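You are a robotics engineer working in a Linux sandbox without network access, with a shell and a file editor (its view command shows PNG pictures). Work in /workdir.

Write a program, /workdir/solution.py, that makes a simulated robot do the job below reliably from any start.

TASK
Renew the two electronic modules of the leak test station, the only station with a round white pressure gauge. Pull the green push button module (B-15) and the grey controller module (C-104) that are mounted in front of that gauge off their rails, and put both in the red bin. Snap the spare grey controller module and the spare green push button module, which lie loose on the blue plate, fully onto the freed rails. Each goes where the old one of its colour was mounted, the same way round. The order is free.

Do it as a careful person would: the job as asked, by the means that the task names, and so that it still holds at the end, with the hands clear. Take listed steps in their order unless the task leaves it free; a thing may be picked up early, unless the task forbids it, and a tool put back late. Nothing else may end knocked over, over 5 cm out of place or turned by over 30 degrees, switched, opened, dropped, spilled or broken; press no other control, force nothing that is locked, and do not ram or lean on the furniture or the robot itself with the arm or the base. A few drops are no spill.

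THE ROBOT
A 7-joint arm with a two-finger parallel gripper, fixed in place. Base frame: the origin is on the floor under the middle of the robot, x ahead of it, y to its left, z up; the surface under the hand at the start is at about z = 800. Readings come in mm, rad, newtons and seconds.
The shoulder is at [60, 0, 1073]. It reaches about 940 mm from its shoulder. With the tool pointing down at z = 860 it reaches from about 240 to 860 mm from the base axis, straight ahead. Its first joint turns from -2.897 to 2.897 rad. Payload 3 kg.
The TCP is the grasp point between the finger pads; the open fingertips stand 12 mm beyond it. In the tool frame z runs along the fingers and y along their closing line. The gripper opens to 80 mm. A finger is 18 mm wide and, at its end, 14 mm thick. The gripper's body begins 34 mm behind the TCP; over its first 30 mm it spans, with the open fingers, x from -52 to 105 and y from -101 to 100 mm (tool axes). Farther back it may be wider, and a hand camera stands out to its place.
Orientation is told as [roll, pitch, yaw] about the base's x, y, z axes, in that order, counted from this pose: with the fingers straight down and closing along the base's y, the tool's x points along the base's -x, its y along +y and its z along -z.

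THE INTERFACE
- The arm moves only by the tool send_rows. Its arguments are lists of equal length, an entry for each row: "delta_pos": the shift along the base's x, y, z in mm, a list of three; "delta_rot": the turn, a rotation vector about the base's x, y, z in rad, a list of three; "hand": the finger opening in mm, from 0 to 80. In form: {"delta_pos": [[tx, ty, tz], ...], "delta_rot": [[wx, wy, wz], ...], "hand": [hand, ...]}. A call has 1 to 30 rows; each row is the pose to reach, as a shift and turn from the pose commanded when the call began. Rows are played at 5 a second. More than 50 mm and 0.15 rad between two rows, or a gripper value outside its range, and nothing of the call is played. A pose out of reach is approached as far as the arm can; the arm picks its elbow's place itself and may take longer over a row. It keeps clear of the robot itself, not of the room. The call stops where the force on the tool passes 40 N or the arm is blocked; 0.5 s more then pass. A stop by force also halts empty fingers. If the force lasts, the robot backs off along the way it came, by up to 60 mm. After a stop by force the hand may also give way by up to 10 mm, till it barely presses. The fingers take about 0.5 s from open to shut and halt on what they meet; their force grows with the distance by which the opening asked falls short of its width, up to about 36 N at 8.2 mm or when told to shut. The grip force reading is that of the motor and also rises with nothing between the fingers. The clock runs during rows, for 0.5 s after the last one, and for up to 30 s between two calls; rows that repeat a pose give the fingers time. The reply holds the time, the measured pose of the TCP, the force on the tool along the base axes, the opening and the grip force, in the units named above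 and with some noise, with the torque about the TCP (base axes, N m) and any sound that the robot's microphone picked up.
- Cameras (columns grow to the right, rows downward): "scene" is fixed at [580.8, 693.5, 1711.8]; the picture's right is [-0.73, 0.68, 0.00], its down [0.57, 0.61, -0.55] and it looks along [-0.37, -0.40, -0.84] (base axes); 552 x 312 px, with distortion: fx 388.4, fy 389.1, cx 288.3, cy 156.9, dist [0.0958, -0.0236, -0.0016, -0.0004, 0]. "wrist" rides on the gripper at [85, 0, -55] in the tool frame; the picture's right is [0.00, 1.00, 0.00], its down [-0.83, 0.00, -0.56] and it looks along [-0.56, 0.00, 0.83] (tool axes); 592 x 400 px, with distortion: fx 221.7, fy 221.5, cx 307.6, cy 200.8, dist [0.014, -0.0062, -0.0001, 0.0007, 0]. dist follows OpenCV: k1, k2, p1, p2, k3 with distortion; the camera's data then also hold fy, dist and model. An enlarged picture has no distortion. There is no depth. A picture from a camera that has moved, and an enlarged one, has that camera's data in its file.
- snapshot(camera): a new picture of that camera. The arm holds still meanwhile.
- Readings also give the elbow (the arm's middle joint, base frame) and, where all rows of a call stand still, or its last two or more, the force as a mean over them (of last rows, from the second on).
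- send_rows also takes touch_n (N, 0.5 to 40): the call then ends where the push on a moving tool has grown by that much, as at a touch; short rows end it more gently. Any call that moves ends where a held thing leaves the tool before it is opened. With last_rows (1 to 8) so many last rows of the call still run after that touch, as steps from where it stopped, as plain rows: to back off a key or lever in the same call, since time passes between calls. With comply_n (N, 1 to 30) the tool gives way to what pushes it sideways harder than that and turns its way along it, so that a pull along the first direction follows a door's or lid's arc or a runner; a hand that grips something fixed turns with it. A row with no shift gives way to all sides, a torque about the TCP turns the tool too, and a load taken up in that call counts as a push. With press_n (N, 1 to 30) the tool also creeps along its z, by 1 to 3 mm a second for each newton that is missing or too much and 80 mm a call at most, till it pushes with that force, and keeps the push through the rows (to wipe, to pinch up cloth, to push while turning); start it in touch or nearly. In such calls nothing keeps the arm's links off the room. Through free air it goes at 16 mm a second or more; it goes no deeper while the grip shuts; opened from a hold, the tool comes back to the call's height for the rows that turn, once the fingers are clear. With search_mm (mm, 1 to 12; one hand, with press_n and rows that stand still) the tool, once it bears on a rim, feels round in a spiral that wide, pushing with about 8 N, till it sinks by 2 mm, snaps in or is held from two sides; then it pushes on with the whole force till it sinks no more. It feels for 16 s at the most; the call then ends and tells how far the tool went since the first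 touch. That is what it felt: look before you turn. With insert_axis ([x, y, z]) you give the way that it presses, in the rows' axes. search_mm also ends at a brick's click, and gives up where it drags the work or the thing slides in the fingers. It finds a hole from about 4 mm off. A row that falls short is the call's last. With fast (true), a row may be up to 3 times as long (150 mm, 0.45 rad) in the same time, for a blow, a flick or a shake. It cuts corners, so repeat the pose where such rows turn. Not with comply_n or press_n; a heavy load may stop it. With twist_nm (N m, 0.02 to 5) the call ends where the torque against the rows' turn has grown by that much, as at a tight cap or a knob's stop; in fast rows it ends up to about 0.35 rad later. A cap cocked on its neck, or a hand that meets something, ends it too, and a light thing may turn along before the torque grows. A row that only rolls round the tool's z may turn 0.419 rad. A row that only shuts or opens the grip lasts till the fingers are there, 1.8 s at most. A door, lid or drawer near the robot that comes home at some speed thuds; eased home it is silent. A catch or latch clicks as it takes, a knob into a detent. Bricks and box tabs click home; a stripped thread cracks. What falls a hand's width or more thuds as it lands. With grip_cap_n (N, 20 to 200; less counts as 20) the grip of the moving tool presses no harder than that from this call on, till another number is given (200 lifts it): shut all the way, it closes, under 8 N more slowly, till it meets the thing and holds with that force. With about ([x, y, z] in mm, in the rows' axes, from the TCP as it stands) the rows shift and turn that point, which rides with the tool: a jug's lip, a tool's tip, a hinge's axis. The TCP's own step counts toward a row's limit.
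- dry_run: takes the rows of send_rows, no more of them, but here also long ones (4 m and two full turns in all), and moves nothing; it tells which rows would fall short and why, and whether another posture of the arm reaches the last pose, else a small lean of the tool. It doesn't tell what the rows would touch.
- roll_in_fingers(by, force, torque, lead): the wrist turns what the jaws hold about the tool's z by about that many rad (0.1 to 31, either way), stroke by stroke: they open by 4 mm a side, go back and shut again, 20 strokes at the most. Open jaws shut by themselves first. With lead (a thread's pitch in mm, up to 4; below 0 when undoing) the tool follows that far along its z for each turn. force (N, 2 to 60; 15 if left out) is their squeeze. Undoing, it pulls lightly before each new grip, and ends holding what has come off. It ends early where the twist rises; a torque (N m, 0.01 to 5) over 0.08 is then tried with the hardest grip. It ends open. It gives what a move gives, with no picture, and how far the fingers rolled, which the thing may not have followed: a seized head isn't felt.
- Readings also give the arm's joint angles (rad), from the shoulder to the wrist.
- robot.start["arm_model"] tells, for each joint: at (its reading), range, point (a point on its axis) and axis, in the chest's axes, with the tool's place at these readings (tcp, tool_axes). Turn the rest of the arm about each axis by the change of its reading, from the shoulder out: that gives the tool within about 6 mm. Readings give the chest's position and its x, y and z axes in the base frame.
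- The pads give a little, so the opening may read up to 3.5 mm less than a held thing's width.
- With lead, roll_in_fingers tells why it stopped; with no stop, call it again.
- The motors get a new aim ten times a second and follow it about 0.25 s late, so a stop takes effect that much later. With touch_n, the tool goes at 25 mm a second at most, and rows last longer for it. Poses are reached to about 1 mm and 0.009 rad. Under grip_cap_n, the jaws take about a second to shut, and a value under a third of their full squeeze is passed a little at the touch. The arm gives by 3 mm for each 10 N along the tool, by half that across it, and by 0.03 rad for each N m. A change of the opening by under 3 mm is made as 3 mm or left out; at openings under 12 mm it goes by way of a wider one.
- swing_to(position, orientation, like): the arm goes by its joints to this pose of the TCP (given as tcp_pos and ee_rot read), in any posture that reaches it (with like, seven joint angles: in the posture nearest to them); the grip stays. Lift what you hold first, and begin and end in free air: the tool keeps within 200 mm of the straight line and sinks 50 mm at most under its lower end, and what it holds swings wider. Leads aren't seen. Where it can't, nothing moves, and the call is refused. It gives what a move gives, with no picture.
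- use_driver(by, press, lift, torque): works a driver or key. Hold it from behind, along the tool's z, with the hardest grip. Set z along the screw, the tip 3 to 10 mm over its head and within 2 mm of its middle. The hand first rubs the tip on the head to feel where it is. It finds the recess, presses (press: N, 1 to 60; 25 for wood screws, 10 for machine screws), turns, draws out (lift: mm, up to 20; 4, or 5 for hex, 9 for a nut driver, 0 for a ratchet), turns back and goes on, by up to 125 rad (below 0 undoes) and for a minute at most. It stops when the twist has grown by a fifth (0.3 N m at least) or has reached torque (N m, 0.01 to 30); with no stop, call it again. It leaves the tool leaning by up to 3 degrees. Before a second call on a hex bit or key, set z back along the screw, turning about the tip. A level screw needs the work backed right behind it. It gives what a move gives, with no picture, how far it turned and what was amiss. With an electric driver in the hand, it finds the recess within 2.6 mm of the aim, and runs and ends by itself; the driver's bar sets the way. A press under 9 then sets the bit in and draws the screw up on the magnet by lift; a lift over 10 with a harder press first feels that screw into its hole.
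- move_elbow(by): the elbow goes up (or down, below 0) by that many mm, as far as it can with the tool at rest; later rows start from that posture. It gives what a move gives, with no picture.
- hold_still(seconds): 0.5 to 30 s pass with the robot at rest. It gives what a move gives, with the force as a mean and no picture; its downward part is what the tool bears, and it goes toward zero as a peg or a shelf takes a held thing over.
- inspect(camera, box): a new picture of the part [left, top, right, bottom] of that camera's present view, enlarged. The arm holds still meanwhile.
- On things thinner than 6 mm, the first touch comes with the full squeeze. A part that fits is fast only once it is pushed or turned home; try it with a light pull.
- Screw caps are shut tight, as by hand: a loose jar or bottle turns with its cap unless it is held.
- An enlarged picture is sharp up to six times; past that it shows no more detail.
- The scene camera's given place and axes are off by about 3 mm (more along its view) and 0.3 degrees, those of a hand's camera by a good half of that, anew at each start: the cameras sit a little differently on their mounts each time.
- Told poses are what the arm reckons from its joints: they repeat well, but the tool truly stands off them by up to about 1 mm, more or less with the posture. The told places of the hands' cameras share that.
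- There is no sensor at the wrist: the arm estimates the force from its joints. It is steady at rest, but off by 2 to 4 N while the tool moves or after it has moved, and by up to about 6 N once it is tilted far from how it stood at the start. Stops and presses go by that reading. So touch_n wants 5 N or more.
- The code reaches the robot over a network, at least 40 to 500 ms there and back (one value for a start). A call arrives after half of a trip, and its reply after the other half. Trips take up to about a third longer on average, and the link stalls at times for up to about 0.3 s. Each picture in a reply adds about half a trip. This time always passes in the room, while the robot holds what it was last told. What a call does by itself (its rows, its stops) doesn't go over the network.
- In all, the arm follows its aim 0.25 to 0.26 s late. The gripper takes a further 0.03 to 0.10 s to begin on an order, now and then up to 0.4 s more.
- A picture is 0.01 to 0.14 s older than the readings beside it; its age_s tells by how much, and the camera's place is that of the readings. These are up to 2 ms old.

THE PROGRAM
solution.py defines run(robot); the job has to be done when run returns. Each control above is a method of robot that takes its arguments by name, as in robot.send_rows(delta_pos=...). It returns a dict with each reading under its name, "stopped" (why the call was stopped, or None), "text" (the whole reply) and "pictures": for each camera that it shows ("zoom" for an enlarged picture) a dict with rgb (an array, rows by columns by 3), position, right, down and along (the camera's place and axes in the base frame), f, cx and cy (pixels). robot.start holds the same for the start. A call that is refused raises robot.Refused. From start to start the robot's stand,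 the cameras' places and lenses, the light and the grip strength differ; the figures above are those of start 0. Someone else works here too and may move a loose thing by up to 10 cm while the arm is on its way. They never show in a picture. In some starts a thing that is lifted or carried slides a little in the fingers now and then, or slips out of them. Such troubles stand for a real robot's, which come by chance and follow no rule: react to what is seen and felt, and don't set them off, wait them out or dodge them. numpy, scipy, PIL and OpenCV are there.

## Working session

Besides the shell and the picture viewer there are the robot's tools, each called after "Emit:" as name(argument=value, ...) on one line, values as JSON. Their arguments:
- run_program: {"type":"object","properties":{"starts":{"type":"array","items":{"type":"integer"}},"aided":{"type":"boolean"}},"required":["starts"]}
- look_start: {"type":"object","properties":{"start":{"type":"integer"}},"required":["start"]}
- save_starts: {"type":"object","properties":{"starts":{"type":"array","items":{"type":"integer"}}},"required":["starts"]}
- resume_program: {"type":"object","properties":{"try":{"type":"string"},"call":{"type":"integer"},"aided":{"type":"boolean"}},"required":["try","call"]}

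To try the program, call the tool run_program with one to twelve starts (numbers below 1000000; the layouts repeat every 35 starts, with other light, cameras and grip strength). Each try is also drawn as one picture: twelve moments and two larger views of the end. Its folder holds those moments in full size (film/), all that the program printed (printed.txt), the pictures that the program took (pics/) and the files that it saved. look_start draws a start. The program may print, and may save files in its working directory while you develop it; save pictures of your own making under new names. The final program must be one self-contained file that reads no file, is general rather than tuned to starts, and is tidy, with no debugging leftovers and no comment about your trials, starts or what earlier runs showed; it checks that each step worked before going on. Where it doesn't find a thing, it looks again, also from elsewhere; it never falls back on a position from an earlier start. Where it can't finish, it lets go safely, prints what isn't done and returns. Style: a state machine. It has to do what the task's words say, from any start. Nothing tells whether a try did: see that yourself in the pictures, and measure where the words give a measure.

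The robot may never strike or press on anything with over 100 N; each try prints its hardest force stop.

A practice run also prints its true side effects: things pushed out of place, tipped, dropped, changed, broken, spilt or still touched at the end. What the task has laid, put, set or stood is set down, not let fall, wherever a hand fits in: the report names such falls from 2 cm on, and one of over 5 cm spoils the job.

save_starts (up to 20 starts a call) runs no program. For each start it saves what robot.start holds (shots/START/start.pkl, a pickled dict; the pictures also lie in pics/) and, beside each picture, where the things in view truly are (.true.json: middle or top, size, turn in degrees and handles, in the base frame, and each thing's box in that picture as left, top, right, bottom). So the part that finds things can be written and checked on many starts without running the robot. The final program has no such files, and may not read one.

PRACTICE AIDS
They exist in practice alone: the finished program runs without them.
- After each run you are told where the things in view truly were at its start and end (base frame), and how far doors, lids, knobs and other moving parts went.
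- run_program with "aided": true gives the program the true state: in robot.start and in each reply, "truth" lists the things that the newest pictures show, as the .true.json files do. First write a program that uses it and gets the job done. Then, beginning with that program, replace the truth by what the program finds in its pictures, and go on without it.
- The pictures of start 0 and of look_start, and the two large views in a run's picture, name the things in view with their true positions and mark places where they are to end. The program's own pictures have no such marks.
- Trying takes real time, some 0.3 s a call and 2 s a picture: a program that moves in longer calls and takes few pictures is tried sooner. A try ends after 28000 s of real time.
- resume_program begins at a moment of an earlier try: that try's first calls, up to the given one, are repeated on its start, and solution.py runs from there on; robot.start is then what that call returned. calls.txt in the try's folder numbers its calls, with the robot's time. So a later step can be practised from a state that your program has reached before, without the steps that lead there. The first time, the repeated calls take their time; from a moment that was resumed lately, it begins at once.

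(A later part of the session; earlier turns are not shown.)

Emit:
run_program(starts=[188,189,190,191,192,193,194,195,196,197,198,199])

```text
start 188: the program ran to its end; ended at 403 s after 170 calls; force stops 0; side effects: none; picture: runs/051_start188/film.png
truly, at the start (base frame, mm): leak test button rail middle [344.0, 639.0, 878.0], turned -45.0 degrees; push button module middle [342.0, 636.0, 901.0], turned -45.0 degrees; reject bin middle [357.0, 244.0, 862.0], turned -135.0 degrees; leak test controller rail middle [263.0, 688.0, 878.0], turned -45.0 degrees; controller module middle [259.0, 684.0, 917.0], turned -45.0 degrees; gauging run switch middle [514.0, 485.0, 963.0], turned to 70.0 degrees (shut 0.0, open 70.0); gauging data plug middle [443.0, 502.0, 917.0], turned -45.0 degrees; controller module middle [504.0, 496.0, 917.0], turned -45.0 degrees; gauging start button middle [549.0, 449.0, 920.0], slid to -0.0 (shut 0.0, open 3.0); gauging stop button middle [566.0, 433.0, 920.0], slid to -0.0 (shut 0.0, open 3.0); gauging data cable middle [383.0, 460.0, 855.0]; push button module middle [572.0, 439.0, 901.0], turned -45.0 degrees; leak test stop button middle [336.0, 630.0, 920.0], slid to -0.0 (shut 0.0, open 3.0); leak test run switch middle [269.0, 673.0, 963.0], turned to 70.0 degrees (shut 0.0, open 70.0); leak test start button middle [320.0, 646.0, 920.0], slid to -0.0 (shut 0.0, open 3.0); light sensor stand middle [664.0, 384.0, 1021.0], turned -45.0 degrees
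truly, at the end (base frame, mm): push button module middle [313.0, 269.0, 829.0], turned -131.0 degrees; reject bin middle [357.0, 244.0, 862.0], turned -135.0 degrees; leak test controller rail middle [263.0, 688.0, 878.0], turned -45.0 degrees; controller module middle [397.0, 201.0, 845.0], turned -134.0 degrees; spare run switch middle [269.0, 673.0, 963.0], turned to 0.0 degrees (shut 0.0, open 70.0); leak test stop button middle [306.0, 274.0, 848.0], slid to -0.0 (shut 0.0, open 3.0); leak test start button middle [321.0, 292.0, 848.0], slid to -0.0 (shut 0.0, open 3.0); spare stop button middle [335.0, 631.0, 919.0], slid to -0.0 (shut 0.0, open 3.0); gauging data plug middle [443.0, 502.0, 917.0], turned -45.0 degrees; spare start button middle [319.0, 647.0, 919.0], slid to -0.0 (shut 0.0, open 3.0); leak test data plug middle [198.0, 690.0, 917.0], turned -45.0 degrees; gauging data cable middle [383.0, 460.0, 855.0]
truly, parts that move: gauging run switch turns from 0 (shut) to 70 (open) degrees: 70 at the start, 70 to 70 on the way, 70 at the end; gauging start button slides from 0 (shut) to 3 (open) mm: -0 at the start, -0 to -0 on the way, -0 at the end; gauging stop button slides from 0 (shut) to 3 (open) mm: -0 at the start, -0 to -0 on the way, -0 at the end; leak test stop button slides from 0 (shut) to 3 (open) mm: -0 at the start, -0 to -0 on the way, -0 at the end; leak test run switch turns from 0 (shut) to 70 (open) degrees: 70 at the start, 70 to 70 on the way, 70 at the end; leak test start button slides from 0 (shut) to 3 (open) mm: -0 at the start, -0 to -0 on the way, -0 at the end; pressure knob turns from 0 (shut) to 270 (open) degrees: 225 at the start, 225 to 225 on the way, 225 at the end; spare run switch turns from 0 (shut) to 70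 (open) degrees: 0 at the start, 0 to 0 on the way, 0 at the end
The spare controller module slipped out of the fingers.
Both modules are renewed.

start 189: the program ran to its end; ended at 344 s after 140 calls; force stops 0; side effects: none; picture: runs/051_start189/film.png
truly, at the start (base frame, mm): push button module middle [692.0, 108.0, 901.0], turned -90.0 degrees; reject bin middle [425.0, -180.0, 862.0], turned 180.0 degrees; leak test controller rail middle [673.0, 200.0, 878.0], turned -90.0 degrees; controller module middle [667.0, 200.0, 917.0], turned -90.0 degrees; leak test run switch middle [666.0, 185.0, 963.0], turned to 70.0 degrees (shut 0.0, open 70.0); spare run switch middle [446.0, 165.0, 887.0], turned to 0.0 degrees (shut 0.0, open 70.0); leak test stop button middle [683.0, 108.0, 920.0], slid to -0.0 (shut 0.0, open 3.0); gauging data plug middle [668.0, -58.0, 917.0], turned -90.0 degrees; leak test start button middle [683.0, 131.0, 920.0], slid to -0.0 (shut 0.0, open 3.0); gauging run switch middle [706.0, -121.0, 963.0], turned to 70.0 degrees (shut 0.0, open 70.0); spare stop button middle [441.0, 40.0, 843.0], slid to -0.0 (shut 0.0, open 3.0); spare start button middle [441.0, 63.0, 843.0], slid to -0.0 (shut 0.0, open 3.0); gauging data cable middle [596.0, -45.0, 855.0]; leak test data plug middle [628.0, 248.0, 917.0], turned -90.0 degrees; controller module middle [707.0, -106.0, 917.0], turned -90.0 degrees; push button module middle [450.0, 40.0, 825.0], turned -90.0 degrees
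truly, at the end (base frame, mm): push button module middle [413.0, -132.0, 829.0], turned -175.0 degrees; reject bin middle [425.0, -180.0, 862.0], turned 180.0 degrees; leak test controller rail middle [673.0, 200.0, 878.0], turned -90.0 degrees; controller module middle [422.0, -237.0, 845.0], turned -180.0 degrees; spare run switch middle [666.0, 186.0, 963.0], turned to 0.0 degrees (shut 0.0, open 70.0); leak test stop button middle [412.0, -124.0, 848.0], slid to -0.0 (shut 0.0, open 3.0); leak test start button middle [435.0, -122.0, 848.0], slid to -0.0 (shut 0.0, open 3.0); spare stop button middle [683.0, 108.0, 919.0], slid to -0.0 (shut 0.0, open 3.0); spare start button middle [683.0, 131.0, 919.0], slid to -0.0 (shut 0.0, open 3.0); gauging data plug middle [668.0, -58.0, 917.0], turned -90.0 degrees; leak test data plug middle [628.0, 248.0, 917.0], turned -90.0 degrees; gauging data cable middle [596.0, -45.0, 855.0]
truly, parts that move: leak test run switch turns from 0 (shut) to 70 (open) degrees: 70 at the start, 70 to 70 on the way, 70 at the end; spare run switch turns from 0 (shut) to 70 (open) degrees: 0 at the start, 0 to 0 on the way, 0 at the end; leak test stop button slides from 0 (shut) to 3 (open) mm: -0 at the start, -0 to -0 on the way, -0 at the end; leak test start button slides from 0 (shut) to 3 (open) mm: -0 at the start, -0 to -0 on the way, -0 at the end; gauging run switch turns from 0 (shut) to 70 (open) degrees: 70 at the start, 70 to 70 on the way, 70 at the end; spare stop button slides from 0 (shut) to 3 (open) mm: -0 at the start, -0 to -0 on the way, -0 at the end; spare start button slides from 0 (shut) to 3 (open) mm: -0 at the start, -0 to -0 on the way, -0 at the end; pressure knob turns from 0 (shut) to 270 (open)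 degrees: 225 at the start, 225 to 225 on the way, 225 at the end
Both modules are renewed.

start 190: the program ran to its end; ended at 404 s after 151 calls; force stops 0; side effects: none; picture: runs/051_start190/film.png
truly, at the start (base frame, mm): push button module middle [377.0, 601.0, 901.0], turned -45.0 degrees; reject bin middle [392.0, 209.0, 862.0], turned -135.0 degrees; controller module middle [295.0, 649.0, 917.0], turned -45.0 degrees; spare run switch middle [163.0, 467.0, 887.0], turned to 0.0 degrees (shut 0.0, open 70.0); controller module middle [153.0, 479.0, 841.0], turned -45.0 degrees; leak test run switch middle [304.0, 637.0, 963.0], turned to 70.0 degrees (shut 0.0, open 70.0); leak test data plug middle [233.0, 655.0, 917.0], turned -45.0 degrees; spare start button middle [232.0, 392.0, 843.0], slid to -0.0 (shut 0.0, open 3.0); spare stop button middle [248.0, 375.0, 843.0], slid to -0.0 (shut 0.0, open 3.0); leak test data cable middle [215.0, 617.0, 847.0]; push button module middle [254.0, 381.0, 825.0], turned -45.0 degrees; leak test start button middle [355.0, 611.0, 920.0], slid to -0.0 (shut 0.0, open 3.0); leak test stop button middle [371.0, 595.0, 920.0], slid to -0.0 (shut 0.0, open 3.0)
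truly, at the end (base frame, mm): push button module middle [333.0, 240.0, 829.0], turned -127.0 degrees; reject bin middle [392.0, 209.0, 862.0], turned -135.0 degrees; leak test controller rail middle [299.0, 653.0, 878.0], turned -45.0 degrees; controller module middle [436.0, 168.0, 845.0], turned -134.0 degrees; spare run switch middle [304.0, 638.0, 963.0], turned to 0.0 degrees (shut 0.0, open 70.0); leak test stop button middle [326.0, 245.0, 848.0], slid to -0.0 (shut 0.0, open 3.0); leak test start button middle [340.0, 263.0, 848.0], slid to -0.0 (shut 0.0, open 3.0); spare stop button middle [371.0, 595.0, 919.0], slid to -0.0 (shut 0.0, open 3.0); gauging data plug middle [478.0, 467.0, 917.0], turned -45.0 degrees; spare start button middle [355.0, 611.0, 919.0], slid to -0.0 (shut 0.0, open 3.0); leak test data plug middle [233.0, 655.0, 917.0], turned -45.0 degrees; gauging data cable middle [418.0, 425.0, 855.0]
truly, parts that move: spare run switch turns from 0 (shut) to 70 (open) degrees: 0 at the start, 0 to 0 on the way, 0 at the end; leak test run switch turns from 0 (shut) to 70 (open) degrees: 70 at the start, 70 to 70 on the way, 70 at the end; spare start button slides from 0 (shut) to 3 (open) mm: -0 at the start, -0 to -0 on the way, -0 at the end; spare stop button slides from 0 (shut) to 3 (open) mm: -0 at the start, -0 to -0 on the way, -0 at the end; leak test start button slides from 0 (shut) to 3 (open) mm: -0 at the start, -0 to -0 on the way, -0 at the end; leak test stop button slides from 0 (shut) to 3 (open) mm: -0 at the start, -0 to -0 on the way, -0 at the end; pressure knob turns from 0 (shut) to 270 (open) degrees: 225 at the start, 225 to 225 on the way, 225 at the end; gauging run switch turns from 0 (shut) to 70 (open)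 degrees: 70 at the start, 70 to 70 on the way, 70 at the end
The old push button module slipped out of the fingers.
Both modules are renewed.

start 191: the program ran to its end; ended at 284 s after 142 calls; force stops 0; side effects: none; picture: runs/051_start191/film.png
truly, at the start (base frame, mm): push button module middle [342.0, 565.0, 901.0], turned -45.0 degrees; reject bin middle [357.0, 173.0, 862.0], turned -135.0 degrees; controller module middle [259.0, 614.0, 917.0], turned -45.0 degrees; leak test run switch middle [269.0, 602.0, 963.0], turned to 70.0 degrees (shut 0.0, open 70.0); leak test data plug middle [198.0, 620.0, 917.0], turned -45.0 degrees; spare run switch middle [128.0, 432.0, 887.0], turned to 0.0 degrees (shut 0.0, open 70.0); leak test start button middle [319.0, 576.0, 920.0], slid to -0.0 (shut 0.0, open 3.0); leak test stop button middle [336.0, 559.0, 920.0], slid to -0.0 (shut 0.0, open 3.0); leak test data cable middle [180.0, 582.0, 847.0]; controller module middle [118.0, 443.0, 841.0], turned -45.0 degrees; spare start button middle [196.0, 356.0, 843.0], slid to -0.0 (shut 0.0, open 3.0); spare stop button middle [213.0, 340.0, 843.0], slid to -0.0 (shut 0.0, open 3.0); valve lead middle [427.0, 652.0, 939.0]; push button module middle [219.0, 346.0, 825.0], turned -45.0 degrees; gauging data plug middle [443.0, 432.0, 917.0], turned -45.0 degrees
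truly, at the end (base frame, mm): push button module middle [312.0, 200.0, 829.0], turned -133.0 degrees; reject bin middle [357.0, 173.0, 862.0], turned -135.0 degrees; leak test controller rail middle [263.0, 618.0, 878.0], turned -45.0 degrees; controller module middle [393.0, 134.0, 845.0], turned -134.0 degrees; spare run switch middle [268.0, 603.0, 963.0], turned to 0.0 degrees (shut 0.0, open 70.0); leak test stop button middle [305.0, 206.0, 848.0], slid to -0.0 (shut 0.0, open 3.0); leak test start button middle [321.0, 223.0, 848.0], slid to -0.0 (shut 0.0, open 3.0); spare stop button middle [335.0, 560.0, 919.0], slid to -0.0 (shut 0.0, open 3.0); gauging data plug middle [443.0, 432.0, 917.0], turned -45.0 degrees; spare start button middle [319.0, 577.0, 919.0], slid to -0.0 (shut 0.0, open 3.0); leak test data plug middle [198.0, 620.0, 917.0], turned -45.0 degrees; gauging data cable middle [383.0, 389.0, 855.0]; leak test run switch middle [382.0, 124.0, 891.0], turned to 70.0 degrees (shut 0.0, open 70.0)
truly, parts that move: leak test run switch turns from 0 (shut) to 70 (open) degrees: 70 at the start, 70 to 70 on the way, 70 at the end; spare run switch turns from 0 (shut) to 70 (open) degrees: 0 at the start, 0 to 0 on the way, 0 at the end; leak test start button slides from 0 (shut) to 3 (open) mm: -0 at the start, -0 to -0 on the way, -0 at the end; leak test stop button slides from 0 (shut) to 3 (open) mm: -0 at the start, -0 to -0 on the way, -0 at the end; spare start button slides from 0 (shut) to 3 (open) mm: -0 at the start, -0 to -0 on the way, -0 at the end; spare stop button slides from 0 (shut) to 3 (open) mm: -0 at the start, -0 to -0 on the way, -0 at the end; pressure knob turns from 0 (shut) to 270 (open) degrees: 225 at the start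, 225 to 225 on the way, 225 at the end; gauging run switch turns from 0 (shut) to 70 (open) degrees: 70 at the start, 70 to 70 on the way, 70 at the end
Both modules are renewed.

start 192: the program ran to its end; ended at 318 s after 151 calls; force stops 0; side effects: none; picture: runs/051_start192/film.png
truly, at the start (base frame, mm): leak test button rail middle [344.0, 639.0, 878.0], turned -45.0 degrees; push button module middle [342.0, 636.0, 901.0], turned -45.0 degrees; reject bin middle [357.0, 244.0, 862.0], turned -135.0 degrees; controller module middle [259.0, 684.0, 917.0], turned -45.0 degrees; light sensor stand middle [664.0, 384.0, 1021.0], turned -45.0 degrees; metal sensor stand middle [774.0, 233.0, 1032.0], turned -45.0 degrees; gauging run switch middle [514.0, 485.0, 963.0], turned to 70.0 degrees (shut 0.0, open 70.0); gauging stop button middle [566.0, 433.0, 920.0], slid to -0.0 (shut 0.0, open 3.0); gauging start button middle [549.0, 449.0, 920.0], slid to -0.0 (shut 0.0, open 3.0); push button module middle [572.0, 439.0, 901.0], turned -45.0 degrees
truly, at the end (base frame, mm): push button module middle [317.0, 274.0, 829.0], turned -133.0 degrees; reject bin middle [357.0, 244.0, 862.0], turned -135.0 degrees; leak test controller rail middle [263.0, 688.0, 878.0], turned -45.0 degrees; controller module middle [399.0, 203.0, 845.0], turned -136.0 degrees; spare run switch middle [268.0, 673.0, 963.0], turned to 0.0 degrees (shut 0.0, open 70.0); leak test stop button middle [310.0, 279.0, 848.0], slid to -0.0 (shut 0.0, open 3.0); leak test start button middle [326.0, 296.0, 848.0], slid to -0.0 (shut 0.0, open 3.0); spare stop button middle [336.0, 630.0, 919.0], slid to -0.0 (shut 0.0, open 3.0); spare start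 button middle [319.0, 647.0, 919.0], slid to -0.0 (shut 0.0, open 3.0); gauging data plug middle [443.0, 502.0, 917.0], turned -45.0 degrees; leak test data plug middle [198.0, 690.0, 917.0], turned -45.0 degrees; gauging data cable middle [383.0, 460.0, 855.0]
truly, parts that move: gauging run switch turns from 0 (shut) to 70 (open) degrees: 70 at the start, 70 to 70 on the way, 70 at the end; gauging stop button slides from 0 (shut) to 3 (open) mm: -0 at the start, -0 to -0 on the way, -0 at the end; gauging start button slides from 0 (shut) to 3 (open) mm: -0 at the start, -0 to -0 on the way, -0 at the end; leak test run switch turns from 0 (shut) to 70 (open) degrees: 70 at the start, 70 to 70 on the way, 70 at the end; leak test stop button slides from 0 (shut) to 3 (open) mm: -0 at the start, -0 to -0 on the way, -0 at the end; leak test start button slides from 0 (shut) to 3 (open) mm: -0 at the start, -0 to -0 on the way, -0 at the end; pressure knob turns from 0 (shut) to 270 (open) degrees: 225 at the start, 225 to 225 on the way, 225 at the end; test ram slides from 0 (shut) to 36 (open) mm: -0 at the start, -0 to -0 on the way, -0 at the end
Both modules are renewed.

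start 193: the program ran to its end; ended at 290 s after 147 calls; force stops 0; side effects: none; picture: runs/051_start193/film.png
truly, at the start (base frame, mm): push button module middle [692.0, 108.0, 901.0], turned -90.0 degrees; reject bin middle [425.0, -180.0, 862.0], turned -180.0 degrees; controller module middle [667.0, 200.0, 917.0], turned -90.0 degrees; spare run switch middle [446.0, 165.0, 887.0], turned to 0.0 degrees (shut 0.0, open 70.0); leak test data plug middle [628.0, 248.0, 917.0], turned -90.0 degrees; controller module middle [447.0, 180.0, 841.0], turned -90.0 degrees
truly, at the end (base frame, mm): push button module middle [410.0, -129.0, 829.0], turned -178.0 degrees; reject bin middle [425.0, -180.0, 862.0], turned 180.0 degrees; leak test controller rail middle [673.0, 201.0, 878.0], turned -90.0 degrees; controller module middle [420.0, -236.0, 845.0], turned -179.0 degrees; spare run switch middle [666.0, 186.0, 963.0], turned to 0.0 degrees (shut 0.0, open 70.0); leak test stop button middle [410.0, -121.0, 848.0], slid to -0.0 (shut 0.0, open 3.0); leak test start button middle [433.0, -120.0, 848.0], slid to -0.0 (shut 0.0, open 3.0); spare stop button middle [683.0, 109.0, 919.0], slid to -0.0 (shut 0.0, open 3.0); gauging data plug middle [668.0, -58.0, 917.0], turned -90.0 degrees; spare start button middle [683.0, 132.0, 919.0], slid to -0.0 (shut 0.0, open 3.0); leak test data plug middle [628.0, 248.0, 917.0], turned -90.0 degrees; gauging data cable middle [596.0, -45.0, 855.0]
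truly, parts that move: spare run switch turns from 0 (shut) to 70 (open) degrees: 0 at the start, 0 to 0 on the way, 0 at the end; leak test run switch turns from 0 (shut) to 70 (open) degrees: 70 at the start, 70 to 70 on the way, 70 at the end; leak test start button slides from 0 (shut) to 3 (open) mm: -0 at the start, -0 to -0 on the way, -0 at the end; leak test stop button slides from 0 (shut) to 3 (open) mm: -0 at the start, -0 to -0 on the way, -0 at the end; pressure knob turns from 0 (shut) to 270 (open) degrees: 225 at the start, 225 to 225 on the way, 225 at the end; gauging run switch turns from 0 (shut) to 70 (open) degrees: 70 at the start, 70 to 70 on the way, 70 at the end; test ram slides from 0 (shut) to 36 (open) mm: -0 at the start, -0 to -0 on the way, -0 at the end; spare start button slides from 0 (shut) to 3 (open) mm: -0 at the start, -0 to -0 on the way, -0 at the end
Both modules are renewed.

start 194: the program ran to its end; ended at 458 s after 174 calls; force stops 0; side effects: none; picture: runs/051_start194/film.png
truly, at the start (base frame, mm): push button module middle [377.0, 601.0, 901.0], turned -45.0 degrees; reject bin middle [392.0, 209.0, 862.0], turned -135.0 degrees; controller module middle [294.0, 649.0, 917.0], turned -45.0 degrees; spare run switch middle [163.0, 467.0, 887.0], turned to 0.0 degrees (shut 0.0, open 70.0); leak test run switch middle [304.0, 638.0, 963.0], turned to 70.0 degrees (shut 0.0, open 70.0); leak test stop button middle [371.0, 595.0, 920.0], slid to -0.0 (shut 0.0, open 3.0); spare start button middle [232.0, 392.0, 843.0], slid to -0.0 (shut 0.0, open 3.0); leak test start button middle [355.0, 611.0, 920.0], slid to -0.0 (shut 0.0, open 3.0); leak test data plug middle [233.0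, 655.0, 917.0], turned -45.0 degrees; spare stop button middle [248.0, 376.0, 843.0], slid to -0.0 (shut 0.0, open 3.0); controller module middle [153.0, 479.0, 841.0], turned -45.0 degrees; push button module middle [254.0, 382.0, 825.0], turned -45.0 degrees; gauging data plug middle [478.0, 467.0, 917.0], turned -45.0 degrees; leak test data cable middle [215.0, 617.0, 847.0]; gauging data cable middle [418.0, 425.0, 855.0]; gauging run switch middle [549.0, 450.0, 963.0], turned to 70.0 degrees (shut 0.0, open 70.0)
truly, at the end (base frame, mm): push button module middle [347.0, 236.0, 829.0], turned -133.0 degrees; reject bin middle [392.0, 209.0, 862.0], turned -135.0 degrees; leak test controller rail middle [298.0, 653.0, 878.0], turned -45.0 degrees; controller module middle [429.0, 169.0, 845.0], turned -132.0 degrees; spare run switch middle [303.0, 638.0, 963.0], turned to 0.0 degrees (shut 0.0, open 70.0); leak test stop button middle [341.0, 242.0, 848.0], slid to -0.0 (shut 0.0, open 3.0); leak test start button middle [357.0, 258.0, 848.0], slid to -0.0 (shut 0.0, open 3.0); spare stop button middle [371.0, 595.0, 919.0], slid to -0.0 (shut 0.0, open 3.0); gauging data plug middle [478.0, 467.0, 917.0], turned -45.0 degrees; spare start button middle [355.0, 611.0, 919.0], slid to -0.0 (shut 0.0, open 3.0); leak test data plug middle [233.0, 655.0, 917.0], turned -45.0 degrees; gauging data cable middle [418.0, 425.0, 855.0]
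truly, parts that move: spare run switch turns from 0 (shut) to 70 (open) degrees: 0 at the start, 0 to 0 on the way, 0 at the end; leak test run switch turns from 0 (shut) to 70 (open) degrees: 70 at the start, 70 to 70 on the way, 70 at the end; leak test stop button slides from 0 (shut) to 3 (open) mm: -0 at the start, -0 to -0 on the way, -0 at the end; spare start button slides from 0 (shut) to 3 (open) mm: -0 at the start, -0 to -0 on the way, -0 at the end; leak test start button slides from 0 (shut) to 3 (open) mm: -0 at the start, -0 to -0 on the way, -0 at the end; spare stop button slides from 0 (shut) to 3 (open) mm: -0 at the start, -0 to -0 on the way, -0 at the end; gauging run switch turns from 0 (shut) to 70 (open) degrees: 70 at the start, 70 to 70 on the way, 70 at the end; pressure knob turns from 0 (shut) to 270 (open) degrees: 225 at the start, 225 to 225 on the way, 225 at the end
The old controller module slipped out of the fingers.
Both modules are renewed.

start 195: the program ran to its end; ended at 272 s after 139 calls; force stops 0; side effects: none; picture: runs/051_start195/film.png
truly, at the start (base frame, mm): push button module middle [342.0, 636.0, 901.0], turned -45.0 degrees; reject bin middle [357.0, 244.0, 862.0], turned -135.0 degrees; controller module middle [259.0, 684.0, 917.0], turned -45.0 degrees; gauging run switch middle [514.0, 485.0, 963.0], turned to 70.0 degrees (shut 0.0, open 70.0); light sensor stand middle [664.0, 384.0, 1021.0], turned -45.0 degrees; gauging stop button middle [566.0, 433.0, 920.0], slid to -0.0 (shut 0.0, open 3.0); gauging start button middle [549.0, 449.0, 920.0], slid to -0.0 (shut 0.0, open 3.0); push button module middle [572.0, 439.0, 901.0], turned -45.0 degrees; gauging data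 plug middle [443.0, 502.0, 917.0], turned -45.0 degrees; controller module middle [504.0, 496.0, 917.0], turned -45.0 degrees; metal sensor stand middle [774.0, 233.0, 1032.0], turned -45.0 degrees; gauging data cable middle [383.0, 460.0, 855.0]; spare stop button middle [213.0, 411.0, 843.0], slid to -0.0 (shut 0.0, open 3.0); push button module middle [219.0, 417.0, 825.0], turned -45.0 degrees; spare start button middle [197.0, 427.0, 843.0], slid to -0.0 (shut 0.0, open 3.0)
truly, at the end (base frame, mm): push button module middle [312.0, 271.0, 829.0], turned -133.0 degrees; reject bin middle [357.0, 244.0, 862.0], turned -135.0 degrees; leak test controller rail middle [263.0, 688.0, 878.0], turned -45.0 degrees; controller module middle [398.0, 201.0, 845.0], turned -135.0 degrees; spare run switch middle [268.0, 672.0, 963.0], turned to 0.0 degrees (shut 0.0, open 70.0); leak test stop button middle [306.0, 277.0, 848.0], slid to -0.0 (shut 0.0, open 3.0); leak test start button middle [322.0, 293.0, 848.0], slid to -0.0 (shut 0.0, open 3.0); spare stop button middle [335.0, 631.0, 919.0], slid to -0.0 (shut 0.0, open 3.0); gauging data plug middle [443.0, 502.0, 917.0], turned -45.0 degrees; spare start button middle [319.0, 647.0, 919.0], slid to -0.0 (shut 0.0, open 3.0); gauging data cable middle [383.0, 460.0, 855.0]; leak test data plug middle [198.0, 690.0, 917.0], turned -45.0 degrees
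truly, parts that move: gauging run switch turns from 0 (shut) to 70 (open) degrees: 70 at the start, 70 to 70 on the way, 70 at the end; gauging stop button slides from 0 (shut) to 3 (open) mm: -0 at the start, -0 to -0 on the way, -0 at the end; gauging start button slides from 0 (shut) to 3 (open) mm: -0 at the start, -0 to -0 on the way, -0 at the end; spare stop button slides from 0 (shut) to 3 (open) mm: -0 at the start, -0 to -0 on the way, -0 at the end; spare start button slides from 0 (shut) to 3 (open) mm: -0 at the start, -0 to -0 on the way, -0 at the end; leak test run switch turns from 0 (shut) to 70 (open) degrees: 70 at the start, 70 to 70 on the way, 70 at the end; leak test stop button slides from 0 (shut) to 3 (open) mm: -0 at the start, -0 to -0 on the way, -0 at the end; leak test start button slides from 0 (shut) to 3 (open) mm: -0 at the start, -0 to -0 on the way, -0 at the end
Both modules are renewed.

start 196: the program ran to its end; ended at 305 s after 145 calls; force stops 0; side effects: none; picture: runs/051_start196/film.png
truly, at the start (base frame, mm): leak test button rail middle [695.0, 108.0, 878.0], turned -90.0 degrees; push button module middle [692.0, 108.0, 901.0], turned -90.0 degrees; reject bin middle [425.0, -180.0, 862.0], turned -180.0 degrees; leak test controller rail middle [673.0, 201.0, 878.0], turned -90.0 degrees; controller module middle [667.0, 200.0, 917.0], turned -90.0 degrees; gauging run switch middle [706.0, -121.0, 963.0], turned to 70.0 degrees (shut 0.0, open 70.0); gauging data plug middle [668.0, -58.0, 917.0], turned -90.0 degrees; controller module middle [707.0, -106.0, 917.0], turned -90.0 degrees; gauging start button middle [706.0, -171.0, 920.0], slid to -0.0 (shut 0.0, open 3.0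); gauging data cable middle [596.0, -45.0, 855.0]; gauging stop button middle [706.0, -194.0, 920.0], slid to -0.0 (shut 0.0, open 3.0); leak test stop button middle [683.0, 108.0, 920.0], slid to -0.0 (shut 0.0, open 3.0); leak test run switch middle [666.0, 185.0, 963.0], turned to 70.0 degrees (shut 0.0, open 70.0); leak test start button middle [683.0, 131.0, 920.0], slid to -0.0 (shut 0.0, open 3.0); push button module middle [715.0, -194.0, 901.0], turned -90.0 degrees; spare stop button middle [441.0, 40.0, 843.0], slid to -0.0 (shut 0.0, open 3.0)
truly, at the end (base frame, mm): push button module middle [411.0, -130.0, 829.0], turned -178.0 degrees; reject bin middle [425.0, -180.0, 862.0], turned 180.0 degrees; leak test controller rail middle [673.0, 201.0, 878.0], turned -90.0 degrees; controller module middle [428.0, -240.0, 845.0], turned -179.0 degrees; spare run switch middle [666.0, 186.0, 963.0], turned to 0.0 degrees (shut 0.0, open 70.0); leak test stop button middle [411.0, -121.0, 848.0], slid to -0.0 (shut 0.0, open 3.0); leak test start button middle [434.0, -121.0, 848.0], slid to -0.0 (shut 0.0, open 3.0); spare stop button middle [683.0, 108.0, 920.0], slid to -0.0 (shut 0.0, open 3.0); spare start button middle [683.0, 131.0, 920.0], slid to -0.0 (shut 0.0, open 3.0); gauging data plug middle [668.0, -58.0, 917.0], turned -90.0 degrees; leak test data plug middle [628.0, 248.0, 917.0], turned -90.0 degrees; gauging data cable middle [596.0, -45.0, 855.0]
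truly, parts that move: gauging run switch turns from 0 (shut) to 70 (open) degrees: 70 at the start, 70 to 70 on the way, 70 at the end; gauging start button slides from 0 (shut) to 3 (open) mm: -0 at the start, -0 to -0 on the way, -0 at the end; gauging stop button slides from 0 (shut) to 3 (open) mm: -0 at the start, -0 to -0 on the way, -0 at the end; leak test stop button slides from 0 (shut) to 3 (open) mm: -0 at the start, -0 to -0 on the way, -0 at the end; leak test run switch turns from 0 (shut) to 70 (open) degrees: 70 at the start, 70 to 70 on the way, 70 at the end; leak test start button slides from 0 (shut) to 3 (open) mm: -0 at the start, -0 to -0 on the way, -0 at the end; spare stop button slides from 0 (shut) to 3 (open) mm: -0 at the start, -0 to -0 on the way, -0 at the end; spare run switch turns from 0 (shut) to 70 (open) degrees: 0 at the start, 0 to 0 on the way, 0 at the end
Both modules are renewed.

start 197: the program ran to its end; ended at 306 s after 142 calls; force stops 0; side effects: none; picture: runs/051_start197/film.png
truly, at the start (base frame, mm): leak test button rail middle [379.0, 603.0, 878.0], turned -45.0 degrees; push button module middle [377.0, 601.0, 901.0], turned -45.0 degrees; reject bin middle [392.0, 209.0, 862.0], turned -135.0 degrees; leak test controller rail middle [298.0, 653.0, 878.0], turned -45.0 degrees; controller module middle [294.0, 649.0, 917.0], turned -45.0 degrees; gauging run switch middle [549.0, 450.0, 963.0], turned to 70.0 degrees (shut 0.0, open 70.0); gauging data plug middle [478.0, 467.0, 917.0], turned -45.0 degrees; gauging start button middle [585.0, 414.0, 920.0], slid to -0.0 (shut 0.0, open 3.0); gauging stop button middle [601.0, 398.0, 920.0], slid to -0.0 (shut 0.0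, open 3.0); controller module middle [539.0, 461.0, 917.0], turned -45.0 degrees; gauging data cable middle [418.0, 425.0, 855.0]; push button module middle [607.0, 404.0, 901.0], turned -45.0 degrees; light sensor stand middle [700.0, 349.0, 1021.0], turned -45.0 degrees; push button module middle [254.0, 382.0, 825.0], turned -45.0 degrees; leak test stop button middle [371.0, 595.0, 920.0], slid to -0.0 (shut 0.0, open 3.0); spare run switch middle [163.0, 467.0, 887.0], turned to 0.0 degrees (shut 0.0, open 70.0)
truly, at the end (base frame, mm): push button module middle [348.0, 233.0, 829.0], turned -131.0 degrees; reject bin middle [392.0, 209.0, 862.0], turned -135.0 degrees; leak test controller rail middle [298.0, 653.0, 878.0], turned -45.0 degrees; controller module middle [431.0, 170.0, 845.0], turned -133.0 degrees; spare run switch middle [303.0, 638.0, 963.0], turned to 0.0 degrees (shut 0.0, open 70.0); leak test stop button middle [342.0, 239.0, 848.0], slid to -0.0 (shut 0.0, open 3.0); leak test start button middle [357.0, 256.0, 848.0], slid to -0.0 (shut 0.0, open 3.0); spare stop button middle [371.0, 595.0, 919.0], slid to -0.0 (shut 0.0, open 3.0); gauging data plug middle [478.0, 467.0, 917.0], turned -45.0 degrees; spare start button middle [354.0, 611.0, 919.0], slid to -0.0 (shut 0.0, open 3.0); gauging data cable middle [418.0, 425.0, 855.0]; leak test data plug middle [233.0, 655.0, 917.0], turned -45.0 degrees; leak test run switch middle [420.0, 160.0, 891.0], turned to 70.0 degrees (shut 0.0, open 70.0)
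truly, parts that move: gauging run switch turns from 0 (shut) to 70 (open) degrees: 70 at the start, 70 to 70 on the way, 70 at the end; gauging start button slides from 0 (shut) to 3 (open) mm: -0 at the start, -0 to -0 on the way, -0 at the end; gauging stop button slides from 0 (shut) to 3 (open) mm: -0 at the start, -0 to -0 on the way, -0 at the end; leak test stop button slides from 0 (shut) to 3 (open) mm: -0 at the start, -0 to -0 on the way, -0 at the end; spare run switch turns from 0 (shut) to 70 (open) degrees: 0 at the start, 0 to 0 on the way, 0 at the end; leak test run switch turns from 0 (shut) to 70 (open) degrees: 70 at the start, 70 to 70 on the way, 70 at the end; leak test start button slides from 0 (shut) to 3 (open) mm: -0 at the start, -0 to -0 on the way, -0 at the end; pressure knob turns from 0 (shut) to 270 (open) degrees: 225 at the start, 225 to 225 on the way, 225 at the end
Both modules are renewed.

start 198: the program ran to its end; ended at 282 s after 139 calls; force stops 0; side effects: none; picture: runs/051_start198/film.png
truly, at the start (base frame, mm): leak test button rail middle [695.0, 108.0, 878.0], turned -90.0 degrees; push button module middle [692.0, 108.0, 901.0], turned -90.0 degrees; reject bin middle [425.0, -180.0, 862.0], turned 180.0 degrees; controller module middle [667.0, 200.0, 917.0], turned -90.0 degrees; gauging run switch middle [706.0, -121.0, 963.0], turned to 70.0 degrees (shut 0.0, open 70.0); gauging data plug middle [668.0, -58.0, 917.0], turned -90.0 degrees; controller module middle [707.0, -106.0, 917.0], turned -90.0 degrees; gauging start button middle [706.0, -171.0, 920.0], slid to -0.0 (shut 0.0, open 3.0); gauging stop button middle [706.0, -194.0, 920.0], slid to -0.0 (shut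 0.0, open 3.0); gauging data cable middle [596.0, -45.0, 855.0]; leak test stop button middle [683.0, 108.0, 920.0], slid to -0.0 (shut 0.0, open 3.0); push button module middle [714.0, -194.0, 901.0], turned -90.0 degrees; leak test run switch middle [666.0, 185.0, 963.0], turned to 70.0 degrees (shut 0.0, open 70.0); leak test start button middle [683.0, 131.0, 920.0], slid to -0.0 (shut 0.0, open 3.0); light sensor stand middle [741.0, -298.0, 1021.0], turned -90.0 degrees; spare stop button middle [441.0, 40.0, 843.0], slid to -0.0 (shut 0.0, open 3.0)
truly, at the end (base frame, mm): push button module middle [410.0, -130.0, 829.0], turned -178.0 degrees; reject bin middle [425.0, -180.0, 862.0], turned 180.0 degrees; leak test controller rail middle [673.0, 200.0, 878.0], turned -90.0 degrees; controller module middle [426.0, -237.0, 845.0], turned -178.0 degrees; spare run switch middle [666.0, 185.0, 963.0], turned to 0.0 degrees (shut 0.0, open 70.0); leak test stop button middle [410.0, -121.0, 848.0], slid to -0.0 (shut 0.0, open 3.0); leak test start button middle [433.0, -121.0, 848.0], slid to -0.0 (shut 0.0, open 3.0); spare stop button middle [683.0, 108.0, 919.0], slid to -0.0 (shut 0.0, open 3.0); gauging data plug middle [668.0, -58.0, 917.0], turned -90.0 degrees; spare start button middle [683.0, 131.0, 919.0], slid to -0.0 (shut 0.0, open 3.0); gauging data cable middle [596.0, -45.0, 855.0]; leak test data plug middle [628.0, 248.0, 917.0], turned -90.0 degrees
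truly, parts that move: gauging run switch turns from 0 (shut) to 70 (open) degrees: 70 at the start, 70 to 70 on the way, 70 at the end; gauging start button slides from 0 (shut) to 3 (open) mm: -0 at the start, -0 to -0 on the way, -0 at the end; gauging stop button slides from 0 (shut) to 3 (open) mm: -0 at the start, -0 to -0 on the way, -0 at the end; leak test stop button slides from 0 (shut) to 3 (open) mm: -0 at the start, -0 to -0 on the way, -0 at the end; leak test run switch turns from 0 (shut) to 70 (open) degrees: 70 at the start, 70 to 70 on the way, 70 at the end; leak test start button slides from 0 (shut) to 3 (open) mm: -0 at the start, -0 to -0 on the way, -0 at the end; spare stop button slides from 0 (shut) to 3 (open) mm: -0 at the start, -0 to -0 on the way, -0 at the end; pressure knob turns from 0 (shut) to 270 (open) degrees: 225 at the start, 225 to 225 on the way, 225 at the end
Both modules are renewed.

start 199: the program ran to its end; ended at 315 s after 143 calls; force stops 0; side effects: none; picture: runs/051_start199/film.png
truly, at the start (base frame, mm): push button module middle [377.0, 601.0, 901.0], turned -45.0 degrees; reject bin middle [392.0, 209.0, 862.0], turned -135.0 degrees; controller module middle [295.0, 649.0, 917.0], turned -45.0 degrees; spare run switch middle [163.0, 467.0, 887.0], turned to 0.0 degrees (shut 0.0, open 70.0); leak test run switch middle [304.0, 637.0, 963.0], turned to 70.0 degrees (shut 0.0, open 70.0); leak test data plug middle [233.0, 655.0, 917.0], turned -45.0 degrees; leak test start button middle [355.0, 611.0, 920.0], slid to -0.0 (shut 0.0, open 3.0); controller module middle [153.0, 479.0, 841.0], turned -45.0 degrees; leak test stop button middle [371.0, 595.0, 920.0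], slid to -0.0 (shut 0.0, open 3.0); spare start button middle [232.0, 392.0, 843.0], slid to -0.0 (shut 0.0, open 3.0); spare stop button middle [248.0, 375.0, 843.0], slid to -0.0 (shut 0.0, open 3.0); leak test data cable middle [215.0, 617.0, 847.0]; push button module middle [254.0, 381.0, 825.0], turned -45.0 degrees; gauging data plug middle [478.0, 467.0, 917.0], turned -45.0 degrees
truly, at the end (base frame, mm): push button module middle [348.0, 237.0, 829.0], turned -134.0 degrees; reject bin middle [392.0, 209.0, 862.0], turned -135.0 degrees; leak test controller rail middle [299.0, 653.0, 878.0], turned -45.0 degrees; controller module middle [429.0, 156.0, 845.0], turned -135.0 degrees; spare run switch middle [304.0, 637.0, 963.0], turned to 0.0 degrees (shut 0.0, open 70.0); leak test stop button middle [342.0, 242.0, 848.0], slid to -0.0 (shut 0.0, open 3.0); leak test start button middle [357.0, 259.0, 848.0], slid to -0.0 (shut 0.0, open 3.0); spare stop button middle [371.0, 595.0, 919.0], slid to -0.0 (shut 0.0, open 3.0); gauging data plug middle [478.0, 467.0, 917.0], turned -45.0 degrees; spare start button middle [354.0, 611.0, 919.0], slid to -0.0 (shut 0.0, open 3.0); gauging data cable middle [418.0, 425.0, 855.0]; leak test data plug middle [233.0, 655.0, 917.0], turned -45.0 degrees
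truly, parts that move: spare run switch turns from 0 (shut) to 70 (open) degrees: 0 at the start, 0 to 0 on the way, 0 at the end; leak test run switch turns from 0 (shut) to 70 (open) degrees: 70 at the start, 70 to 70 on the way, 70 at the end; leak test start button slides from 0 (shut) to 3 (open) mm: -0 at the start, -0 to -0 on the way, -0 at the end; leak test stop button slides from 0 (shut) to 3 (open) mm: -0 at the start, -0 to -0 on the way, -0 at the end; spare start button slides from 0 (shut) to 3 (open) mm: -0 at the start, -0 to -0 on the way, -0 at the end; spare stop button slides from 0 (shut) to 3 (open) mm: -0 at the start, -0 to -0 on the way, -0 at the end; pressure knob turns from 0 (shut) to 270 (open) degrees: 225 at the start, 225 to 225 on the way, 225 at the end; gauging run switch turns from 0 (shut) to 70 (open) degrees: 70 at the start, 70 to 70 on the way, 70 at the end
Both modules are renewed.
```

```bash
cd /workdir && md5sum solution.py final_051.py && wc -l solution.py && ls runs | tail -15 && ls runs/051_start194
```

```text
40b2b5bc7d9af77f9fcbf39cf58826d4  solution.py
40b2b5bc7d9af77f9fcbf39cf58826d4  final_051.py
1516 solution.py
050_start185
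050_start186
050_start187
051_start188
051_start189
051_start190
051_start191
051_start192
051_start193
051_start194
051_start195
051_start196
051_start197
051_start198
051_start199
calls.txt
film
film.png
pics
printed.txt
solution.py
```

```bash
cd /workdir && for d in runs/051_start*; do echo "== $d"; cat $d/printed.txt | tail -25; done
```

```text
== runs/051_start188
The spare controller module slipped out of the fingers.
Both modules are renewed.
== runs/051_start189
Both modules are renewed.
== runs/051_start190
The old push button module slipped out of the fingers.
Both modules are renewed.
== runs/051_start191
Both modules are renewed.
== runs/051_start192
Both modules are renewed.
== runs/051_start193
Both modules are renewed.
== runs/051_start194
The old controller module slipped out of the fingers.
Both modules are renewed.
== runs/051_start195
Both modules are renewed.
== runs/051_start196
Both modules are renewed.
== runs/051_start197
Both modules are renewed.
== runs/051_start198
Both modules are renewed.
== runs/051_start199
Both modules are renewed.
```

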